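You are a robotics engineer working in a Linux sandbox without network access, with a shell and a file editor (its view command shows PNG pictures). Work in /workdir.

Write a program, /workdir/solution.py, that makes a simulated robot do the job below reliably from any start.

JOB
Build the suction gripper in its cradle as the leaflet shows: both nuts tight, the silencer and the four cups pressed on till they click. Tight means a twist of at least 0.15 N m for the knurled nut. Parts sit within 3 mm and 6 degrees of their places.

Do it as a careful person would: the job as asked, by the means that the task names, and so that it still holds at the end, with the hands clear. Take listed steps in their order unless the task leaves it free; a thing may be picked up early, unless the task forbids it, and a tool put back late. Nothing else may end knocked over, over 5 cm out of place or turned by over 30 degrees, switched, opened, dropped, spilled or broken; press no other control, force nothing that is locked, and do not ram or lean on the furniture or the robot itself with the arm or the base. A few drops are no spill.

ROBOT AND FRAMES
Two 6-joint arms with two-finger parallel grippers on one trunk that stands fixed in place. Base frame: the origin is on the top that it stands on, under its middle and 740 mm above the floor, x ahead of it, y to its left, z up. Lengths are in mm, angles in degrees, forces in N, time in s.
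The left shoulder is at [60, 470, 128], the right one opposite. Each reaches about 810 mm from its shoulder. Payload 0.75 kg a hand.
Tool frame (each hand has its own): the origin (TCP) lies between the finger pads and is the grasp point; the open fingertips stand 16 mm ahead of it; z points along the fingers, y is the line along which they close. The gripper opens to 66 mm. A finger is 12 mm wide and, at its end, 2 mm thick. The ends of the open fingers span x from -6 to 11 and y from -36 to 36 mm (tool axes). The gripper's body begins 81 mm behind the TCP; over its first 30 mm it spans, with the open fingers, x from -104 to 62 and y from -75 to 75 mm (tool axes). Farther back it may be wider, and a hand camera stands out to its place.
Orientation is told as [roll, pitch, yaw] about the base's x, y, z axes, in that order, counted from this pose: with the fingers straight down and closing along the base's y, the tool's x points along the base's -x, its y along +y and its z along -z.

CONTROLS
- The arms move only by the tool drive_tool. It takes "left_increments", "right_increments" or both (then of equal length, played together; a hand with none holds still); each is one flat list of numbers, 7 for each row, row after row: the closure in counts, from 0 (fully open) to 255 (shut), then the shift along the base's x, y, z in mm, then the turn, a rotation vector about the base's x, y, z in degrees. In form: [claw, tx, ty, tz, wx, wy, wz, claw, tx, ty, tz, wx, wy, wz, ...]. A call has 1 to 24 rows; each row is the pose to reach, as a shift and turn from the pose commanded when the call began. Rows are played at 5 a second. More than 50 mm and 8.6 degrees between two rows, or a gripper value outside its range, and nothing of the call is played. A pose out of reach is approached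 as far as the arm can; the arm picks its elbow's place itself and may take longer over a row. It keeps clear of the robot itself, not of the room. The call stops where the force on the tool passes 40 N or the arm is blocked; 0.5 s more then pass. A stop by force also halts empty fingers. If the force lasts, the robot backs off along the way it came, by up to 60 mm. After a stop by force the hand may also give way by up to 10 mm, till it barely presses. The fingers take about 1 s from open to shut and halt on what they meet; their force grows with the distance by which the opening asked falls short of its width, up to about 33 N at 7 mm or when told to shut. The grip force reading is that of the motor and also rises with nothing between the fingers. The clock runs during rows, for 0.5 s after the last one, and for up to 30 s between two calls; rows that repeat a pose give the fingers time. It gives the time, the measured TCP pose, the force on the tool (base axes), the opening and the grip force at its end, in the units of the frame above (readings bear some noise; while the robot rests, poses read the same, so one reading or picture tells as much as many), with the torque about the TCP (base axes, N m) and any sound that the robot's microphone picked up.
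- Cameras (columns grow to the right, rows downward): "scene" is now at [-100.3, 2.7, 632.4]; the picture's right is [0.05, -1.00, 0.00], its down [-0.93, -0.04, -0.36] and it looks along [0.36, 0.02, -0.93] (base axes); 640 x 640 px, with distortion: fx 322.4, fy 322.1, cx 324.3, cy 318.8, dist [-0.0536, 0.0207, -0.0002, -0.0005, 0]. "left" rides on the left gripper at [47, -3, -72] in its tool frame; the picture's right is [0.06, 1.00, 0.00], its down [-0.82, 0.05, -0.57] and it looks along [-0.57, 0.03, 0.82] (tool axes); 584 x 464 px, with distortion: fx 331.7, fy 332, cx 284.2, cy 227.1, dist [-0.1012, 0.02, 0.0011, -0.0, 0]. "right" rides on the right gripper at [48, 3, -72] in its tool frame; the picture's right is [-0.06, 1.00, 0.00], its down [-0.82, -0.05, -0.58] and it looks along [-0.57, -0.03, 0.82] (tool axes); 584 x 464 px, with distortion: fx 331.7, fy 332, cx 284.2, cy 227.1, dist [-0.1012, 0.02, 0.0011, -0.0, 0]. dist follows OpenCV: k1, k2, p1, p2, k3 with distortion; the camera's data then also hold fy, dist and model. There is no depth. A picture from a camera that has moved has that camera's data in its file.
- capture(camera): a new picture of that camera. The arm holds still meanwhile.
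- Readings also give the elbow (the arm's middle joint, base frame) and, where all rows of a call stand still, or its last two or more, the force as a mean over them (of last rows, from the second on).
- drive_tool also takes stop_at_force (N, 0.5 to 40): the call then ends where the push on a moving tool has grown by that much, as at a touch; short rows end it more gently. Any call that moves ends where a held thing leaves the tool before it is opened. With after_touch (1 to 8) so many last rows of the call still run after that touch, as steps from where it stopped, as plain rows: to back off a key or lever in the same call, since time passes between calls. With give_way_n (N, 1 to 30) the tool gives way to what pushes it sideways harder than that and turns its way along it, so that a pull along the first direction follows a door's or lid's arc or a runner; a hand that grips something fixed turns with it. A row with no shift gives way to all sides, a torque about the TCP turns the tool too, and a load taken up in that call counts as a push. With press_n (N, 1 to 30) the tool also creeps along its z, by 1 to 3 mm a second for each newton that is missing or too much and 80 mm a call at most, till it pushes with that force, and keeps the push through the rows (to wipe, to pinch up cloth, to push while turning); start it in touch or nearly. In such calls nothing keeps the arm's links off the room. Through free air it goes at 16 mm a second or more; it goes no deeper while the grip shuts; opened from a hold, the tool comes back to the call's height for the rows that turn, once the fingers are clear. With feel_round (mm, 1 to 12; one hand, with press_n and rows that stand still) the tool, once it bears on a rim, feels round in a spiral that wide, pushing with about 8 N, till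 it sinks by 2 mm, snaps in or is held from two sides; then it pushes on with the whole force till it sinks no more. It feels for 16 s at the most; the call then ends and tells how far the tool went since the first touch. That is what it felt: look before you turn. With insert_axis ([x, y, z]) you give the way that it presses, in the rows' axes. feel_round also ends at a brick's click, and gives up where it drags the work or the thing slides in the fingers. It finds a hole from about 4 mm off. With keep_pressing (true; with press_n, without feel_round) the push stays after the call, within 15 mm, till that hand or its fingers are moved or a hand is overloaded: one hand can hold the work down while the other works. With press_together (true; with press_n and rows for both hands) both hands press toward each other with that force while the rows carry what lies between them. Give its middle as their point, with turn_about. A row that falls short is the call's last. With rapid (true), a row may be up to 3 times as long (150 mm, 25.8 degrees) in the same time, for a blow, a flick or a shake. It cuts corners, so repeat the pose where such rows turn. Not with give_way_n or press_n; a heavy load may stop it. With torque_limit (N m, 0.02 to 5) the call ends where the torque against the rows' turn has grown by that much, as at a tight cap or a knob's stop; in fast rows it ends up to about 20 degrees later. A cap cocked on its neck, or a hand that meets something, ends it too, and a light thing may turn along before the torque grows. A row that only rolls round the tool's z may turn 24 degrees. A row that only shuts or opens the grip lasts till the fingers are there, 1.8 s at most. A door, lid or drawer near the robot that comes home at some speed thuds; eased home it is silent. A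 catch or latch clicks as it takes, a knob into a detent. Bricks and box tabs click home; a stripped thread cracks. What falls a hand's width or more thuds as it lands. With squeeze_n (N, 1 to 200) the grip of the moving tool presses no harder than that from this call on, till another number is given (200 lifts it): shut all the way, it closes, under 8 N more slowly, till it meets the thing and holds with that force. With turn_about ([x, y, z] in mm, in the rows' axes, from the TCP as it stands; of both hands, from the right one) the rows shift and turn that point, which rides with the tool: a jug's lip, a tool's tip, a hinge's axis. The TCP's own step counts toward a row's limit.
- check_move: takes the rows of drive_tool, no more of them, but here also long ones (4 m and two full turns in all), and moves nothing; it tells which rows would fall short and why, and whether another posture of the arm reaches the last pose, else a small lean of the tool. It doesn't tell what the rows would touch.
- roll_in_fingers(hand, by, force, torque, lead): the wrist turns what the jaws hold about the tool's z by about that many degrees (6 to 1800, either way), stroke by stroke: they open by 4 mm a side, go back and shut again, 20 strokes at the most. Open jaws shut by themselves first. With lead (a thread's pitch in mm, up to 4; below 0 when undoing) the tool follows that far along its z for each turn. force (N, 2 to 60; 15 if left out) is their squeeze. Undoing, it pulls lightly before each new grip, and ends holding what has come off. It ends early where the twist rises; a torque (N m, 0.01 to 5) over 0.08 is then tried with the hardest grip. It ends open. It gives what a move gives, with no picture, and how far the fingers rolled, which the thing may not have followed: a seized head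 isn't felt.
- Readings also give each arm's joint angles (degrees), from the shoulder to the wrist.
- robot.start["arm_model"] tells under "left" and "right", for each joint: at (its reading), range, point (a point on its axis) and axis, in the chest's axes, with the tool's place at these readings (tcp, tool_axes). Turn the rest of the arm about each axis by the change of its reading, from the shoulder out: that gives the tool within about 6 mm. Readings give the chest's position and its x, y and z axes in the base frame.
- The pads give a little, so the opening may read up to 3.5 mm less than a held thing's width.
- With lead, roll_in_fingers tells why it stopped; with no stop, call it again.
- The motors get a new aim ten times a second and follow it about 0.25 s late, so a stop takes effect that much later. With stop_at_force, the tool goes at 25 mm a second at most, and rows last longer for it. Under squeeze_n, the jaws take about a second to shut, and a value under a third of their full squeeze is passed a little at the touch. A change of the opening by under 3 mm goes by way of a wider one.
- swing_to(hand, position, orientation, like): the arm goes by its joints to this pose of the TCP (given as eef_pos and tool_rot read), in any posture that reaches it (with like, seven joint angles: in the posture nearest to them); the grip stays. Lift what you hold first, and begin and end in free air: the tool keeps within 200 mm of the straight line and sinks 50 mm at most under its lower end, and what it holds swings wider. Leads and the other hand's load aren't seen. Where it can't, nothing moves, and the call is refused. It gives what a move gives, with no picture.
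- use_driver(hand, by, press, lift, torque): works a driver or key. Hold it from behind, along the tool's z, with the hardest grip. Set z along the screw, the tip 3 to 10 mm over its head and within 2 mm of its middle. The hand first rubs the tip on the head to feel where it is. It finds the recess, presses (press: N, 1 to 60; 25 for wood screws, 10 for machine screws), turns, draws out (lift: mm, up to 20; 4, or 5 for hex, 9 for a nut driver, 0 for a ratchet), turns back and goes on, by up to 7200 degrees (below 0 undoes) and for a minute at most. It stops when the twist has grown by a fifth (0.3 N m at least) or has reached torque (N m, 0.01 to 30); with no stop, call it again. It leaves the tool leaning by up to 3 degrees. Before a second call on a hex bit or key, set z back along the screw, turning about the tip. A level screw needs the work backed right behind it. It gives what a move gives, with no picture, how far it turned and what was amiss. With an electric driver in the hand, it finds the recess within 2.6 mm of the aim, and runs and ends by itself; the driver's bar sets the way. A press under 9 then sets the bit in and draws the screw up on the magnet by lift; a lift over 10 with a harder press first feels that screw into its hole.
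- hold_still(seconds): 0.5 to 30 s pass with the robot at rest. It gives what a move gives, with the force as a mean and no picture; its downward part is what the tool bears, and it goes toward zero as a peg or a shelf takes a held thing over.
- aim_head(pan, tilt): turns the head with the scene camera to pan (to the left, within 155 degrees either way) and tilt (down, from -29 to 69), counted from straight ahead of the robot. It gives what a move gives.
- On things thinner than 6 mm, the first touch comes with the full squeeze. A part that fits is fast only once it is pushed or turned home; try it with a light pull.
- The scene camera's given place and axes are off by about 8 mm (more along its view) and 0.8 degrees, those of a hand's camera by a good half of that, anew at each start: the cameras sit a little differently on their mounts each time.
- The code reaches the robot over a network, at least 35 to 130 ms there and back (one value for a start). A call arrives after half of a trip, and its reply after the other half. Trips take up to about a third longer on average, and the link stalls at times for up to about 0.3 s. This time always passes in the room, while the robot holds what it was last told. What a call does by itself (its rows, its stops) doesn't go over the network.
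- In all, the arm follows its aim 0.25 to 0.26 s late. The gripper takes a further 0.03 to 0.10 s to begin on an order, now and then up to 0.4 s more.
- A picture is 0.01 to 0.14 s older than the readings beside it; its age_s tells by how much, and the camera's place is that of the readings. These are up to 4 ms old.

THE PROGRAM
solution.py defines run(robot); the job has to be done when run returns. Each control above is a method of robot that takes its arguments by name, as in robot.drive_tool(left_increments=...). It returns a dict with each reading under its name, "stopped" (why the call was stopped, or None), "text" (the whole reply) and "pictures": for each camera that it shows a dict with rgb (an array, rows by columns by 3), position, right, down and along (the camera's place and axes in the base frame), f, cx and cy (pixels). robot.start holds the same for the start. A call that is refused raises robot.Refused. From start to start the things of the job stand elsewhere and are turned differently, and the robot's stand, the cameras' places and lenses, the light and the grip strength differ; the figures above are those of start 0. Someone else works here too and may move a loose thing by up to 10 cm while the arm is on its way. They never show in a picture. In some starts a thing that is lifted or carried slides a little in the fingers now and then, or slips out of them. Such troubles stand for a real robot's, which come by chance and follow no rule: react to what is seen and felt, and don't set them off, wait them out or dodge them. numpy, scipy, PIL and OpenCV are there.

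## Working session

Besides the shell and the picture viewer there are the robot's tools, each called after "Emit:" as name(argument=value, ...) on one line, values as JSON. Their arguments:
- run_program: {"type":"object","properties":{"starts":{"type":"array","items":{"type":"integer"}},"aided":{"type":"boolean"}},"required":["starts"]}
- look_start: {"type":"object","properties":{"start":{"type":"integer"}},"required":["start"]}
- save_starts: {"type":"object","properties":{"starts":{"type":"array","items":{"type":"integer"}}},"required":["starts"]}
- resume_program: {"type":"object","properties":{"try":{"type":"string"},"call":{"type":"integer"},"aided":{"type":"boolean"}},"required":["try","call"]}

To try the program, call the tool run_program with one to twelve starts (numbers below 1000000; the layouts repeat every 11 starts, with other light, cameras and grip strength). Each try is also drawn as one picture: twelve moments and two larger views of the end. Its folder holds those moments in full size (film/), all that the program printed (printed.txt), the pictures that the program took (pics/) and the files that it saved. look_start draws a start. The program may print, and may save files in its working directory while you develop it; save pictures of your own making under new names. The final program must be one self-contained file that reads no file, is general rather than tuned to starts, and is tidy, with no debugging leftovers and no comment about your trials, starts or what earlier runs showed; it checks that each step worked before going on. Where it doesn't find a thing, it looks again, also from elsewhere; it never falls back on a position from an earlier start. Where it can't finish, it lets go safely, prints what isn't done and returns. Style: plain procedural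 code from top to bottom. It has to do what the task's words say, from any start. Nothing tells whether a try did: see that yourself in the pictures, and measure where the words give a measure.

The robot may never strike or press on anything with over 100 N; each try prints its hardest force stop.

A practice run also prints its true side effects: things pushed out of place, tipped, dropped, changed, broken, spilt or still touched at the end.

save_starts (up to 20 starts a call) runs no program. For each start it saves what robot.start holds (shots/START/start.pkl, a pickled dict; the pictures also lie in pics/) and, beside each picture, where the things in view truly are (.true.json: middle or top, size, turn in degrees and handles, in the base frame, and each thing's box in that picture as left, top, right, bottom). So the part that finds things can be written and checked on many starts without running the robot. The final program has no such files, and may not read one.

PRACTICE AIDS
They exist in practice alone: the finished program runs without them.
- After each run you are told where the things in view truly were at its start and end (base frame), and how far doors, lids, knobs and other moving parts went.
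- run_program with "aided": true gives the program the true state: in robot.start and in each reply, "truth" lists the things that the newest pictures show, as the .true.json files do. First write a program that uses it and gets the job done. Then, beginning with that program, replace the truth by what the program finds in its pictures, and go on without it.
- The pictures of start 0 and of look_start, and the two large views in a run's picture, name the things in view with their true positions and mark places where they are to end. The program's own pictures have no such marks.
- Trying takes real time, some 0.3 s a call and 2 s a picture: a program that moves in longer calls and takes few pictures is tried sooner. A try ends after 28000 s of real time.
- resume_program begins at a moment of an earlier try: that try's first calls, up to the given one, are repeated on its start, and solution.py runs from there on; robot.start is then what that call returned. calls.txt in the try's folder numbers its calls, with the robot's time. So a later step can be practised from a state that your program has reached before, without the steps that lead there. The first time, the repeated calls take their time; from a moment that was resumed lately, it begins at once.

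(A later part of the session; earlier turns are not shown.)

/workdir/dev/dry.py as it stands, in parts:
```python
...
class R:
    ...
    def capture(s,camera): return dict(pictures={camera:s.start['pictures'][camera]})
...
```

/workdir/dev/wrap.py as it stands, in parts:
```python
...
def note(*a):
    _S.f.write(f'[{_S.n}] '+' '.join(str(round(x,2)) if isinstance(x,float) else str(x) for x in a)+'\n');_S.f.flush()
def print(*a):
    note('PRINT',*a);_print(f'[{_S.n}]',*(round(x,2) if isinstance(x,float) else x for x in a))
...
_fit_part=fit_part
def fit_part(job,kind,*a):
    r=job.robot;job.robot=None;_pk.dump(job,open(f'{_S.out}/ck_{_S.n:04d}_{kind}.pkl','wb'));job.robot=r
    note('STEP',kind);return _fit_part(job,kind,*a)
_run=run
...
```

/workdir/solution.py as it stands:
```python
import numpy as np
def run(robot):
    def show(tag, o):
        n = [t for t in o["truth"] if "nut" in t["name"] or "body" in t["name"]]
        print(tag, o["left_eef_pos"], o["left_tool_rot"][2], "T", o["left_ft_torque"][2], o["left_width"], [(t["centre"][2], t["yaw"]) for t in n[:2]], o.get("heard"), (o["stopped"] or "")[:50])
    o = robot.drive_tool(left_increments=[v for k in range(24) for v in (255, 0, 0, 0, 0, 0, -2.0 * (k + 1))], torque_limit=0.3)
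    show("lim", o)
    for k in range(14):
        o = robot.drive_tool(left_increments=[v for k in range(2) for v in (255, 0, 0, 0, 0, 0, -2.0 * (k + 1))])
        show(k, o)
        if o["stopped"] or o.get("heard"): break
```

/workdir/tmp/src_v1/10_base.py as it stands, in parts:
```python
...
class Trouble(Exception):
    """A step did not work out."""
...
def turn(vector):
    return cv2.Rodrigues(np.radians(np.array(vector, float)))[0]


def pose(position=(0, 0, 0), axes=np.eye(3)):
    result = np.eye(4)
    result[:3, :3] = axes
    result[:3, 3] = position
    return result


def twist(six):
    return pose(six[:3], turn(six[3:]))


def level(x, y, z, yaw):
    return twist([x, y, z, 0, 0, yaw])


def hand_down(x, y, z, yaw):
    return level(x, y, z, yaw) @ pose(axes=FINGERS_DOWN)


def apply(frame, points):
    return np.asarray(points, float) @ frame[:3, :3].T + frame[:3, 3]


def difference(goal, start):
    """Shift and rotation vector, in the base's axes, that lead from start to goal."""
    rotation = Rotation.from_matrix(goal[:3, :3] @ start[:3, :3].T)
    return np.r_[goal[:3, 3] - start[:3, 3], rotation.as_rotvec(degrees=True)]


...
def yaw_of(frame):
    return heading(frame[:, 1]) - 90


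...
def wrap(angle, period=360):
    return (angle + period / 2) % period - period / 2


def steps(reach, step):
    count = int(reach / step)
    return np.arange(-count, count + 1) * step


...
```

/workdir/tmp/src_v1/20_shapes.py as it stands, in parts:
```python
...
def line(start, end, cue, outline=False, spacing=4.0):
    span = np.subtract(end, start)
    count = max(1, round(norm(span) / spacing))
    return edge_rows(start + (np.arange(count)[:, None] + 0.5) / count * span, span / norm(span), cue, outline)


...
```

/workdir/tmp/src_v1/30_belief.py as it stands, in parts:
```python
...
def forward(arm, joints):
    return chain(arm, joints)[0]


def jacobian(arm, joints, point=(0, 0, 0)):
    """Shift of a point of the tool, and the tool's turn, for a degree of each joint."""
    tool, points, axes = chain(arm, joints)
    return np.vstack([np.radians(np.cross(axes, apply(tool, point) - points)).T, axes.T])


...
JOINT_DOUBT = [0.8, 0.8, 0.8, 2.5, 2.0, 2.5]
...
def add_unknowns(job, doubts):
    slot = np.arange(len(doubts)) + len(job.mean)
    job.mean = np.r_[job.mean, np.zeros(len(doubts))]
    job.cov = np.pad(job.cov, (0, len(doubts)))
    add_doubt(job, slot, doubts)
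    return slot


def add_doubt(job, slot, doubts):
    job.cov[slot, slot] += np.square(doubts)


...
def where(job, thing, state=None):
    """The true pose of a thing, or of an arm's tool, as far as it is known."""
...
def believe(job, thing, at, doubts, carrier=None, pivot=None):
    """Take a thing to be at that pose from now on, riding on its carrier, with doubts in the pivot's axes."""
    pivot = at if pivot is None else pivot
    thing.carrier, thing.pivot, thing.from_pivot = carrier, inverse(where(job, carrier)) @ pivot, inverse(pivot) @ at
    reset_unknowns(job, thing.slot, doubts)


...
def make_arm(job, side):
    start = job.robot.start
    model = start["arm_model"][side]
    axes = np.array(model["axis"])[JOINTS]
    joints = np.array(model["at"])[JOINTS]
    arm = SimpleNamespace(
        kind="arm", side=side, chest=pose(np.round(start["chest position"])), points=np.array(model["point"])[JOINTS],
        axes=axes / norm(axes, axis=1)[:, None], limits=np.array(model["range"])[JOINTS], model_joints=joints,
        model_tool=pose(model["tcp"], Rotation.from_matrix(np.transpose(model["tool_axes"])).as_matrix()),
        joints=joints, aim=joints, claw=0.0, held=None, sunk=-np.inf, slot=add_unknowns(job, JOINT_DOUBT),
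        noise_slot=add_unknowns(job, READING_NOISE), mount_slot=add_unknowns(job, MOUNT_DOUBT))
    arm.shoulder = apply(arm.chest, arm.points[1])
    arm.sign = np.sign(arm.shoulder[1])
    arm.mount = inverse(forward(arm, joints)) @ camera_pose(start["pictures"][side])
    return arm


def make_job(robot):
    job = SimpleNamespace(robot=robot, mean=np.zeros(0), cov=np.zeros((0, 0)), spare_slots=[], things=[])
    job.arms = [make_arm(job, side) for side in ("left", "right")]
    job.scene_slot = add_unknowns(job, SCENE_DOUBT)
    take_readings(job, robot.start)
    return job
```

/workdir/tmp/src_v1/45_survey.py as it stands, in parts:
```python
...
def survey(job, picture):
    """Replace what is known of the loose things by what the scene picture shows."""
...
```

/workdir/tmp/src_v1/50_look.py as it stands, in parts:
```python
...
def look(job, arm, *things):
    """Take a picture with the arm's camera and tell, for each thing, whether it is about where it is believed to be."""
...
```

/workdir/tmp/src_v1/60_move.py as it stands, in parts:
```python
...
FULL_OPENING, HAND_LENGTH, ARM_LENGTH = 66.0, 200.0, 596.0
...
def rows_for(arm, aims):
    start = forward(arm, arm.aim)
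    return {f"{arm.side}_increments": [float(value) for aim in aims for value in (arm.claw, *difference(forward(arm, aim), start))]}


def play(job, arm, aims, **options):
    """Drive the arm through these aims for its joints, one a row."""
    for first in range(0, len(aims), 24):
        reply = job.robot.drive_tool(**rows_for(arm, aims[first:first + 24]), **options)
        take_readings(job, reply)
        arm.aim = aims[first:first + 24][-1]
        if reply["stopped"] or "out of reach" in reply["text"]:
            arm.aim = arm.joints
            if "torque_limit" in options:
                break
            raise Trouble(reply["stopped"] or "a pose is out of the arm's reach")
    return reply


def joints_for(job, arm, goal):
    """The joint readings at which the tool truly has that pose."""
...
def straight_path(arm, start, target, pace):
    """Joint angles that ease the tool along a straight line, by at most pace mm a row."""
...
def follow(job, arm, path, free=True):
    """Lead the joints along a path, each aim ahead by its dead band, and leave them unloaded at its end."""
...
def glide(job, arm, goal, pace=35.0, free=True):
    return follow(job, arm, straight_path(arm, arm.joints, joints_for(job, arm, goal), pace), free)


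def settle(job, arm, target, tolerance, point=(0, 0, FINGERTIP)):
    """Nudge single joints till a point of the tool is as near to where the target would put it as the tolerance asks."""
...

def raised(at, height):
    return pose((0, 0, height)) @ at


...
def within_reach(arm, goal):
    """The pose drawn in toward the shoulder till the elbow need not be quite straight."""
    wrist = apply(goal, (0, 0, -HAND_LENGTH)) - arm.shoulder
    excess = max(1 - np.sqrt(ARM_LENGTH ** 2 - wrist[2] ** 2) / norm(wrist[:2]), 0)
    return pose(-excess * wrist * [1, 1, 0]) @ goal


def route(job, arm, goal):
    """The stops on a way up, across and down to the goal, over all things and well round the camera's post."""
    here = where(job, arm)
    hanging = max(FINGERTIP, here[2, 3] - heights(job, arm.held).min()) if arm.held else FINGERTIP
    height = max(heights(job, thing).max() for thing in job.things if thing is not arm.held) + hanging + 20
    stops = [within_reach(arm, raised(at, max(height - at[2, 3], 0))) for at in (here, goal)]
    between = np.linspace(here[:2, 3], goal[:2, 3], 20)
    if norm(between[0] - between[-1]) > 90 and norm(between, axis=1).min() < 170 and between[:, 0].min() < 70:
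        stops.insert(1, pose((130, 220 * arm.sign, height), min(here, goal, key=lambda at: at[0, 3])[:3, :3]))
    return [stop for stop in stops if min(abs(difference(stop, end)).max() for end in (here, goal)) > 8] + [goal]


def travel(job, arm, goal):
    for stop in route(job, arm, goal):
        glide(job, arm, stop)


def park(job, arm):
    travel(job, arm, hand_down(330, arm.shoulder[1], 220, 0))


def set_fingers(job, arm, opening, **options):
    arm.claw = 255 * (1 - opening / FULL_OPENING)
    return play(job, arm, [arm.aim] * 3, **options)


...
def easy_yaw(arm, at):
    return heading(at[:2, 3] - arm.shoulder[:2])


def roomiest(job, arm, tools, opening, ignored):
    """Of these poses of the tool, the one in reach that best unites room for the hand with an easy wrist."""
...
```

Emit:
resume_program(try="015_start0", call=355, aided=true)

```text
start 0: the program ran to its end; ended at 636 s after 15 calls; force stops 0; side effects: sg knob0 is still touched; picture: runs/016_start0/film.png
truly, at the start (base frame, mm): gripper body middle [256.0, -176.0, 27.0], turned 102.0 degrees; retaining plate middle [143.0, -211.0, 19.0], turned 94.0 degrees; cup stem middle [266.0, 143.0, 30.0], turned 116.0 degrees; cup stem middle [246.0, 184.0, 30.0], turned 116.0 degrees; cup stem middle [227.0, 224.0, 30.0], turned 116.0 degrees; cup stem middle [208.0, 265.0, 30.0], turned 116.0 degrees; suction cup middle [143.0, 191.0, 20.0], turned 93.0 degrees; suction cup middle [141.0, 239.0, 20.0], turned 93.0 degrees; suction cup middle [138.0, 287.0, 20.0], turned 93.0 degrees; suction cup middle [135.0, 334.0, 20.0], turned 93.0 degrees; knurled nut middle [-15.0, 96.0, 10.0], turned 123.0 degrees; knurled nut middle [22.0, 206.0, 10.0], turned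 111.0 degrees; exhaust silencer middle [7.0, 263.0, 15.0], turned 98.0 degrees; cup holder middle [139.0, 263.0, 7.0], turned 93.0 degrees; stem holder middle [237.0, 204.0, 8.0], turned 116.0 degrees; plate rest middle [143.0, -211.0, 8.0], turned -176.0 degrees
truly, at the end (base frame, mm): gripper body middle [116.0, 0.0, 39.0], turned 90.0 degrees; retaining plate middle [115.0, 1.0, 55.0], turned 90.0 degrees; cup stem middle [98.0, -68.0, 66.0], turned 82.0 degrees; cup stem middle [133.0, 68.0, 66.0], turned 92.0 degrees; cup stem middle [98.0, 68.0, 66.0], turned 83.0 degrees; suction cup middle [143.0, 191.0, 20.0], turned 93.0 degrees; suction cup middle [141.0, 239.0, 20.0], turned 93.0 degrees; suction cup middle [138.0, 287.0, 20.0], turned 93.0 degrees; suction cup middle [135.0, 334.0, 20.0], turned 93.0 degrees; knurled nut middle [116.0, -30.0, 68.0], turned 60.0 degrees; knurled nut middle [22.0, 206.0, 10.0], turned 111.0 degrees; exhaust silencer middle [7.0, 263.0, 15.0], turned 98.0 degrees; plate rest middle [143.0, -212.0, 8.0], turned -176.0 degrees; stem holder middle [236.0, 205.0, 8.0], turned 116.0 degrees; leaflet middle [-191.0, 15.0, 133.0], turned 84.0 degrees; cup holder middle [139.0, 263.0, 7.0], turned 93.0 degrees
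lim [116.7, -26.0, 78.8] 56.6 T -0.06 22.2 [(39.0, 90.0), (68.0, 72.0)] None stopped in row 16 (left hand): the torque grew by 
0 [116.6, -26.2, 78.7] 55.5 T 0.3 22.4 [(39.0, 90.0), (68.0, 72.0)] None 
1 [116.5, -26.2, 78.8] 51.9 T 0.45 22.4 [(39.0, 90.0), (68.0, 69.0)] None 
2 [116.2, -26.5, 78.7] 47.7 T 0.38 22.4 [(39.0, 90.0), (68.0, 67.0)] None 
3 [116.0, -26.7, 78.8] 44.1 T 0.41 22.4 [(39.0, 90.0), (68.0, 65.0)] None 
4 [115.5, -26.9, 78.9] 39.6 T 0.41 22.6 [(39.0, 90.0), (68.0, 65.0)] None 
5 [114.3, -27.3, 79.0] 33.6 T 0.14 22.5 [(39.0, 90.0), (68.0, 65.0)] None 
6 [113.5, -27.7, 78.9] 30.4 T 0.24 22.2 [(39.0, 90.0), (68.0, 65.0)] None 
7 [112.6, -27.7, 78.8] 26.4 T 0.24 22.0 [(39.0, 90.0), (68.0, 65.0)] None 
8 [111.9, -27.8, 78.6] 22.7 T 0.34 22.0 [(39.0, 90.0), (68.0, 64.0)] None 
9 [111.3, -27.7, 78.8] 18.1 T 0.25 21.4 [(39.0, 90.0), (68.0, 65.0)] None 
10 [111.0, -27.6, 78.8] 16.1 T 0.54 21.4 [(39.0, 90.0), (68.0, 64.0)] None 
11 [110.8, -27.3, 78.8] 12.4 T 0.6 21.4 [(39.0, 90.0), (68.0, 61.0)] None 
12 [109.7, -26.7, 78.8] 5.0 T 0.11 20.4 [(39.0, 90.0), (68.0, 60.0)] None 
13 [109.0, -26.3, 78.7] 1.8 T 0.2 20.0 [(39.0, 90.0), (68.0, 60.0)] None
```

```bash
cd /workdir; python3 - <<'P'
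import re
p='src/60_move.py';s=open(p).read()
s=s.replace('''    start = forward(arm, arm.aim)
    return {f"{arm.side}_increments": [float(value) for aim in aims for value in (arm.claw, *difference(forward(arm, aim), start))]}
''','''    moves = np.array([difference(forward(arm, aim), forward(arm, arm.aim)) for aim in aims])
    rows = np.column_stack([np.full(len(aims), arm.claw), moves[:, :3], moves[:, 3:] @ turn(arm.skew).T])
    return {f"{arm.side}_increments": rows.ravel().tolist()}
''')
s=s.replace('''        arm.aim = aims[first:first + 24][-1]
        if reply["stopped"] or "out of reach" in reply["text"]:
            arm.aim = arm.joints
            if "torque_limit" in options:
                break
''','''        arm.aim = aims[first:first + 24][-1]
        job.heard += f" {reply.get('heard') or ''}".rstrip()
        if reply["stopped"] or "out of reach" in reply["text"]:
            arm.aim = arm.joints
            if "torque grew" in str(reply["stopped"]):
                break
''')
s=s.replace('''def raised(at, height):''','''def roll_by(job, arm, angle, **options):
    """Turn the upright hand about its own axis, anticlockwise as seen from above, as far as its joint allows."""
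    target = arm.aim.copy()
    target[5] = np.clip(target[5] + arm.sign * angle, *(arm.limits[5] + [8, -8]))
    return play(job, arm, list(np.linspace(arm.aim, target, int(2 + abs(target - arm.aim)[5] / 21))[1:]), **options)


def roll_freely(job, arm, yaw):
    """Roll to that yaw. The hand nods if the axis of the roll is a little askew, and that tells how to set it right."""
    before = arm.joints
    roll_by(job, arm, yaw - wrap(yaw_of(where(job, arm))))
    change, slopes = arm.joints - before, inverse(jacobian(arm, arm.joints))[:, 3:5]
    nod = np.linalg.solve(slopes[3:5], change[3:5])
    swept = np.exp(1j * np.radians(arm.sign * change[5])) - 1
    skew = complex(*nod) * np.conj(swept) / (abs(swept) ** 2 + 0.5)
    arm.aim, arm.skew = arm.aim + slopes @ nod, arm.skew + [skew.real, skew.imag, 0]


def raised(at, height):''')
s=s.replace('''    return [stop for stop in stops if min(abs(difference(stop, end)).max() for end in (here, goal)) > 8] + [goal]''','''    return [stop for stop in stops if min(abs(difference(stop, end)).max() for end in (here, goal)) > 8] + [goal]''')
open(p,'w').write(s)
p='src/30_belief.py';s=open(p).read()
s=s.replace("joints=joints, aim=joints, claw=0.0, held=None, sunk=-np.inf, slot=add_unknowns(job, JOINT_DOUBT),\n        noise_slot","joints=joints, aim=joints, skew=np.zeros(3), claw=0.0, held=None, sunk=-np.inf, studied=False,\n        slot=add_unknowns(job, JOINT_DOUBT), noise_slot")
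s=s.replace("spare_slots=[], things=[])","spare_slots=[], things=[], heard=\"\")")
open(p,'w').write(s)
P
cat > src/70_task.py <<'P'
# ---------------------------------------------------------------- picking a part up

# For each part: its height, the height of the fingertips over its foot, its width there, and how far it slides onto its seat.
PARTS = {"body": (55, 27, 54, 8), "stem": (47, 20, 10, 9), "plate": (6, 1, 54, 31), "nut": (20, 6, 24, 9),
         "silencer": (30, 12, 16, 8), "cup": (24, 10, 24, 7.5)}
PARTS = {kind: SimpleNamespace(height=a, tips=b, width=c, depth=d) for kind, (a, b, c, d) in PARTS.items()}
TIP_MIDDLE = 3.9


def loose(job, kind):
    return [thing for thing in job.things if thing.kind == kind and not thing.fitted]


def fitted(job, kind):
    return [thing for thing in job.things if thing.kind == kind and thing.fitted]


def reach_to(arm, at):
    return norm(at[:2, 3] - arm.shoulder[:2])


def arm_for(job, thing):
    return min(job.arms, key=lambda arm: reach_to(arm, where(job, thing)))


def grips_on(arm, kind, at, lean):
    """The poses of the tool in which it can hold a part that stands at that pose."""
    easy = easy_yaw(arm, at)
    yaws = easy + steps(135, 15) if kind in PROFILES else [easy + wrap(yaw_of(at) - easy, 180)]
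    to_tips = twist([0, 0, 0, 0, -lean, 0]) @ pose((0 if kind == "nut" else -TIP_MIDDLE, 0, -FINGERTIP))
    return [hand_down(*apply(at, (0, 0, PARTS[kind].tips)), yaw) @ to_tips for yaw in yaws]


def expect(job, arm, thing, *others):
    if not look(job, arm, *others, thing)[-1]:
        raise Trouble(f"the {thing.kind} is not where it should be")


def study(job, arm, thing):
    """Look at a long thing from several sides, which also shows how the arm's readings are off."""
    for ahead, height, swing in ((55, 170, 10), (40, 150, 60), (50, 150, -15)):
        at = where(job, thing)
        yaw = easy_yaw(arm, at) + swing * arm.sign
        travel(job, arm, hand_down(*at[:2, 3], height, yaw) @ pose((ahead, 0, 0)))
        expect(job, arm, thing, arm)


def check_held(job, arm, *others):
    """Look at the part in the fingers, in which it may have slid, and at other things in the same picture."""
    thing = arm.held
    if abs(arm.opening - PARTS[thing.kind].width + 1) > 3.5:
        raise Trouble(f"the {thing.kind} is not held as it should be")
    if not look(job, arm, thing, *others)[0]:
        add_doubt(job, thing.slot, [3, 0.2, 3, 0.5, 8, 0])
        expect(job, arm, thing)


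def fetch(job, arm, thing, lean):
    part = PARTS[thing.kind]
    opening = min(part.width + 14, FULL_OPENING)
    arm.claw = 0
    for height in (75, 10):
        grip = roomiest(job, arm, grips_on(arm, thing.kind, where(job, thing), lean), opening, thing)
        hover = raised(grip, part.height - part.tips + 10)
        (travel if height > 50 else glide)(job, arm, hover @ pose((0, 0, 10 - height)))
        expect(job, arm, thing, arm)
        arm.claw = 255 * (1 - opening / FULL_OPENING)
    grip = min(grips_on(arm, thing.kind, where(job, thing), lean), key=lambda tool: norm(difference(tool, grip)))
    glide(job, arm, grip, 8)
    settle(job, arm, joints_for(job, arm, grip), [0.7, 0.7, 0.7, 0.6, 0.6, 1])
    look(job, arm, thing)
    before = where(job, thing)
    set_fingers(job, arm, 0)
    # The pads centre the part and square it up.
    tool = where(job, arm)
    local = inverse(tool) @ before
    tips = apply(local, (0, 0, part.tips))
    pitch = np.degrees(np.arctan2(-local[0, 2], -local[2, 2]))
    at = tool @ twist([tips[0], 0, tips[2], 0, pitch, 0]) @ pose(axes=FINGERS_DOWN) @ pose((0, 0, -part.tips))
    believe(job, thing, at, [0.5, 0.4, 0.5, 0.7, 2, 0 if thing.kind in PROFILES else 1], arm, at @ pose((0, 0, part.tips)))
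    arm.held, thing.sunk = thing, 0
    glide(job, arm, raised(tool, 14), 3)
    glide(job, arm, raised(tool, 50))
    check_held(job, arm)


# ---------------------------------------------------------------- setting a part on its seat

# The leaflet's steps: the kind of part, the kind of thing that carries it, and the seats of its foot on that.
STEPS = [("body", "cradle", [(0, 0, CRADLE_BED - BODY_UNDERSIDE)]),
         ("stem", "body", [(x, y, BODY_TOP - BORE_DEPTH) for x, y in BORES]),
         ("plate", "body", [(0, 0, BODY_TOP)]),
         ("nut", "body", [(x, y, BODY_TOP + PLATE_THICKNESS) for x, y in STUDS]),
         ("silencer", "body", [(0, 0, BODY_TOP + PLATE_THICKNESS + 1)]),
         ("cup", "stem", [(0, 0, 39.4)])]
THREAD_LENGTH = 6.0
TIGHT_READING = 0.3


def seat_of(job, place):
    return where(job, place.carrier) @ pose(place.seat)


def landmarks(job, place):
    """The things by which a hand camera can tell where a seat is."""
    plates = fitted(job, "plate")
    return plates if plates and place.carrier.kind == "body" else plates + [place.carrier]


def tool_for_seat(job, arm, place):
    """The pose of the tool that puts the held part on its seat with the least turn."""
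    at, now = seat_of(job, place), where(job, arm.held)
    spin = wrap(yaw_of(now) - yaw_of(at))
    spin = spin if place.kind in PROFILES else 180 * round(spin / 180)
    return at @ level(0, 0, 0, spin) @ inverse(now) @ where(job, arm)


def height_over(job, thing, place):
    return (inverse(seat_of(job, place)) @ where(job, thing))[2, 3]


def carry(job, arm, place, lean):
    part = PARTS[place.kind]
    grip = roomiest(job, arm, grips_on(arm, place.kind, seat_of(job, place), lean), part.width + 10, arm.held)
    travel(job, arm, within_reach(arm, raised(grip, part.depth + 22)))
    check_held(job, arm, *landmarks(job, place))
    if place.kind == "nut":
        roll_freely(job, arm, -140)
        roll_freely(job, arm, 140)
        check_held(job, arm, *landmarks(job, place))


def enter(job, arm, place):
    """Line the held part up just over its seat's mouth and lower it in, by the shoulder alone so that it keeps its line."""
    thing, part = arm.held, PARTS[place.kind]
    for height in (11, 3.5, 3.5, 3.5):
        mouth = joints_for(job, arm, raised(tool_for_seat(job, arm, place), part.depth))
        foot = (inverse(where(job, arm)) @ where(job, thing))[:3, 3]
        up = np.eye(6)[1] / jacobian(arm, mouth, foot)[2, 1]
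        if height_over(job, thing, place) - part.depth > height + 3:
            follow(job, arm, straight_path(arm, arm.joints, mouth + height * up, 4))
        if height < 5:
            settle(job, arm, mouth + height * up, [0.35, 0.35, 1.2, 0.8, 0.8, 3 if thing.kind in PROFILES else 0.3], foot)
            before = tool_for_seat(job, arm, place)
            check_held(job, arm)
            if norm(difference(tool_for_seat(job, arm, place), before)[:2]) < 0.4:
                break
    left = height_over(job, thing, place) - part.depth
    follow(job, arm, np.linspace(arm.joints, arm.joints - (left + 5) * up, 8), free=False)


def push_home(job, arm, place):
    """Push the held part down onto its seat and tell whether it got there."""
    goal, job.heard = tool_for_seat(job, arm, place), ""
    glide(job, arm, raised(goal, -2), 2, free=False)
    for beyond in (6, 10, 14, 18, 22, None):
        left = height_over(job, arm.held, place)
        note("LEFT", left, arm.force, job.heard)
        if "snap" in job.heard or "click" in job.heard if place.kind in ("silencer", "cup") else left < 1.2:
            return True
        if beyond is None or arm.force[2] > (24 if place.kind in ("silencer", "cup") else 12):
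            return False
        play(job, arm, [joints_for(job, arm, raised(goal, -beyond))] * 3)


def let_go(job, arm, place, height=0.0):
    thing = arm.held
    play(job, arm, [arm.joints] * 2)
    set_fingers(job, arm, min(PARTS[thing.kind].width + 10, FULL_OPENING))
    doubts = [0.4, 0.4, 0.5, 0.5, 0.5, 0 if thing.kind in PROFILES else 0.3]
    believe(job, thing, raised(seat_of(job, place), height), doubts, place.carrier)
    arm.held, thing.fitted, thing.sunk = None, True, BORE_DEPTH - 0.25 if thing.kind == "stem" else 0.0
    place.part = thing


def tighten(job, arm):
    """Turn the gripped nut on in small steps and tell whether the twist came to show that it is tight."""
    for _ in range(16):
        roll_by(job, arm, -3)
        if arm.twist >= TIGHT_READING:
            return True
    return False


def screw_down(job, arm, place):
    nut = arm.held
    roll_by(job, arm, -140 - wrap(yaw_of(where(job, arm))), torque_limit=0.1)
    let_go(job, arm, place, THREAD_LENGTH)
    snug = False
    for stroke in range(24):
        roll_freely(job, arm, easy_yaw(arm, seat_of(job, place)) + 20 if snug else 140)
        grip = hand_down(*seat_of(job, place)[:3, 3], yaw_of(where(job, arm)))
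        settle(job, arm, joints_for(job, arm, raised(grip, FINGERTIP + 8)), [0.7, 0.7, 1.5, 1, 1, 3])
        add_doubt(job, nut.slot, [0, 0, 0.8, 0, 0, 0])
        if snug or stroke % 4 == 0:
            expect(job, arm, nut)
        snug = snug and height_over(job, nut, place) < 1.5
        set_fingers(job, arm, 0, squeeze_n=200 if snug else 22)
        tight = snug and tighten(job, arm)
        snug = not snug and roll_by(job, arm, -140 - wrap(yaw_of(where(job, arm))), torque_limit=0.1)["stopped"]
        play(job, arm, [arm.joints])
        set_fingers(job, arm, PARTS["nut"].width + 10, squeeze_n=200)
        if tight:
            return
    raise Trouble("the nut does not come tight")


def fit_part(job, place):
    kind = place.kind
    arm = arm_for(job, loose(job, kind)[0])
    thing = max(loose(job, kind), key=lambda thing: reach_to(arm, where(job, thing)))
    for other in job.arms:
        if other is not arm and abs(other.joints[0]) > 5:
            park(job, other)
    if not arm.studied:
        if kind == "body":
            study(job, arm, thing)
        study(job, arm, landmarks(job, place)[0])
        arm.studied = True
    far = reach_to(arm, seat_of(job, place)) > 540
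    for lean in (0,) if kind == "nut" else (22, 32) if far else (0, -15, 22):
        try:
            roomiest(job, arm, grips_on(arm, kind, where(job, thing), lean), 30, thing)
            roomiest(job, arm, grips_on(arm, kind, seat_of(job, place), lean), 30, thing)
            break
        except Trouble:
            pass
    note("LEAN", lean)
    fetch(job, arm, thing, lean)
    carry(job, arm, place, lean)
    enter(job, arm, place)
    if kind == "nut":
        note("LEFT", height_over(job, thing, place))
        screw_down(job, arm, place)
    else:
        for _ in range(3):
            if push_home(job, arm, place):
                break
            print(kind, "did not go home")
            play(job, arm, [arm.joints] * 2)
            glide(job, arm, within_reach(arm, raised(tool_for_seat(job, arm, place), PARTS[kind].depth + 22)), 6)
            check_held(job, arm, *landmarks(job, place))
            enter(job, arm, place)
        else:
            raise Trouble(f"the {kind} does not go home")
        let_go(job, arm, place)
    glide(job, arm, within_reach(arm, raised(where(job, arm), 40)), 10)
    expect(job, arm, thing)
    place.done = True


def build(job):
    for kind, carrier_kind, seats in STEPS:
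        if not any(place.kind == kind for place in job.places):
            job.places += [SimpleNamespace(kind=kind, carrier=carrier, seat=seat, part=None, done=False)
                           for carrier in job.things if carrier.kind == carrier_kind for seat in seats]
        while places := [place for place in job.places if place.kind == kind and not place.done]:
            arm = arm_for(job, loose(job, kind)[0])
            try:
                fit_part(job, max(places, key=lambda place: reach_to(arm, seat_of(job, place))))
            except Trouble as trouble:
                print("TROUBLE", kind, trouble)
                job.troubles += 1
                held = arm.held
                if held and arm.opening < 3:
                    arm.held = None
                for arm in job.arms:
                    park(job, arm)
                picture = job.robot.capture(camera="scene")["pictures"]["scene"]
                if held or job.troubles > 3:
                    return
                survey(job, picture)
    for arm in job.arms:
        park(job, arm)
    print("DONE")


def run(robot):
    job = make_job(robot)
    job.places, job.troubles = [], 0
    survey(job, robot.start["pictures"]["scene"])
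    for thing in loose(job, "cradle"):
        thing.fitted = True
    for arm in job.arms:
        park(job, arm)
        look(job, arm, arm)
    build(job)


P
python3 - <<'P'
p='/workdir/dev/wrap.py';s=open(p).read()
s=s.replace("def fit_part(job,kind,*a):\n","def fit_part(job,place,*a):\n    kind=place.kind\n").replace("_fit_part(job,kind,*a)","_fit_part(job,place,*a)")
open(p,'w').write(s)
P
dev/mk.sh; cat dev/dry.py
```

```text
# kinematic dry run: finds python errors before a real try
import sys,pickle;sys.path.insert(0,'/workdir')
import solution as S,numpy as np
class R:
    class Refused(Exception): pass
    def __init__(s,n):
        s.start=pickle.load(open(f'/workdir/shots/{n}/start.pkl','rb'));s.o={k:v for k,v in s.start.items() if k not in('pictures','arm_model','truth')};s.o['stopped']=None
        s.j=S.make_job(s)
    def capture(s,camera): return dict(pictures={camera:s.start['pictures'][camera]})
    def roll_in_fingers(s,**k): return dict(s.o,text='',stopped='x')
    def check_move(s,**k): return dict(text='')
    def drive_tool(s,**k):
        for a in s.j.arms:
            if a.side+'_increments' in k:
                T=S.forward(a,a.joints);L=T
                for r in np.reshape(k[a.side+'_increments'],(-1,7)):
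                    G=S.pose(T[:3,3]+r[1:4],S.turn(r[4:])@T[:3,:3]);d=S.difference(G,L);L=G
                    assert S.norm(d[:3])<50 and S.norm(d[3:])<(25.8 if k.get('rapid') else 8.6),d
                    a.joints=S.solve_joints(a,G,a.joints)
                s.o.update({a.side+'_eef_pos':G[:3,3].round(1),a.side+'_tool_rot':S.Rotation.from_matrix(G[:3,:3]@S.FINGERS_DOWN).as_euler('xyz',degrees=True).round(1),a.side+'_joint angles':np.insert(a.joints,2,0),a.side+'_width':66*(1-r[0]/255)})
        return dict(s.o,text='click')
S.recognise=lambda *a,**k:True
S._S.out='/workdir/tmp/dry'
for n in eval(sys.argv[1]): S._S.n=0;S.run(R(n))
```

```bash
cd /workdir; python3 - <<'P'
p='/workdir/dev/dry.py';s=open(p).read()
s=s.replace("(25.8 if k.get('rapid') else 8.6)","(24 if S.norm(d[:3])<1 else 8.6)")
s=s.replace("return dict(s.o,text='click')","return dict(s.o,text='',heard='snap',left_ft_torque=[0,0,.4],right_ft_torque=[0,0,.4],stopped='torque grew' if 'torque_limit' in k and np.random.rand()<.4 else None)")
s=s.replace("S._S.out=","S.check_held=lambda *a:None;S.THREAD_LENGTH=0\nS._S.out=")
open(p,'w').write(s)
P
time python3 dev/dry.py "range(11)" 2>&1 | tail -40
```

```text
[422] DONE
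calls 422 robot s 0.0 real s 13
[487] DONE
calls 487 robot s 0.0 real s 15
[417] DONE
calls 417 robot s 0.0 real s 15
[408] DONE
calls 408 robot s 0.0 real s 14
[433] DONE
calls 433 robot s 0.0 real s 14
[408] DONE
calls 408 robot s 0.0 real s 12
[441] DONE
calls 441 robot s 0.0 real s 13
[438] DONE
calls 438 robot s 0.0 real s 15
[413] DONE
calls 413 robot s 0.0 real s 15
[420] DONE
calls 420 robot s 0.0 real s 14
[414] DONE
calls 414 robot s 0.0 real s 14
real	2m33.950s
user	2m32.617s
sys	0m1.181s
```

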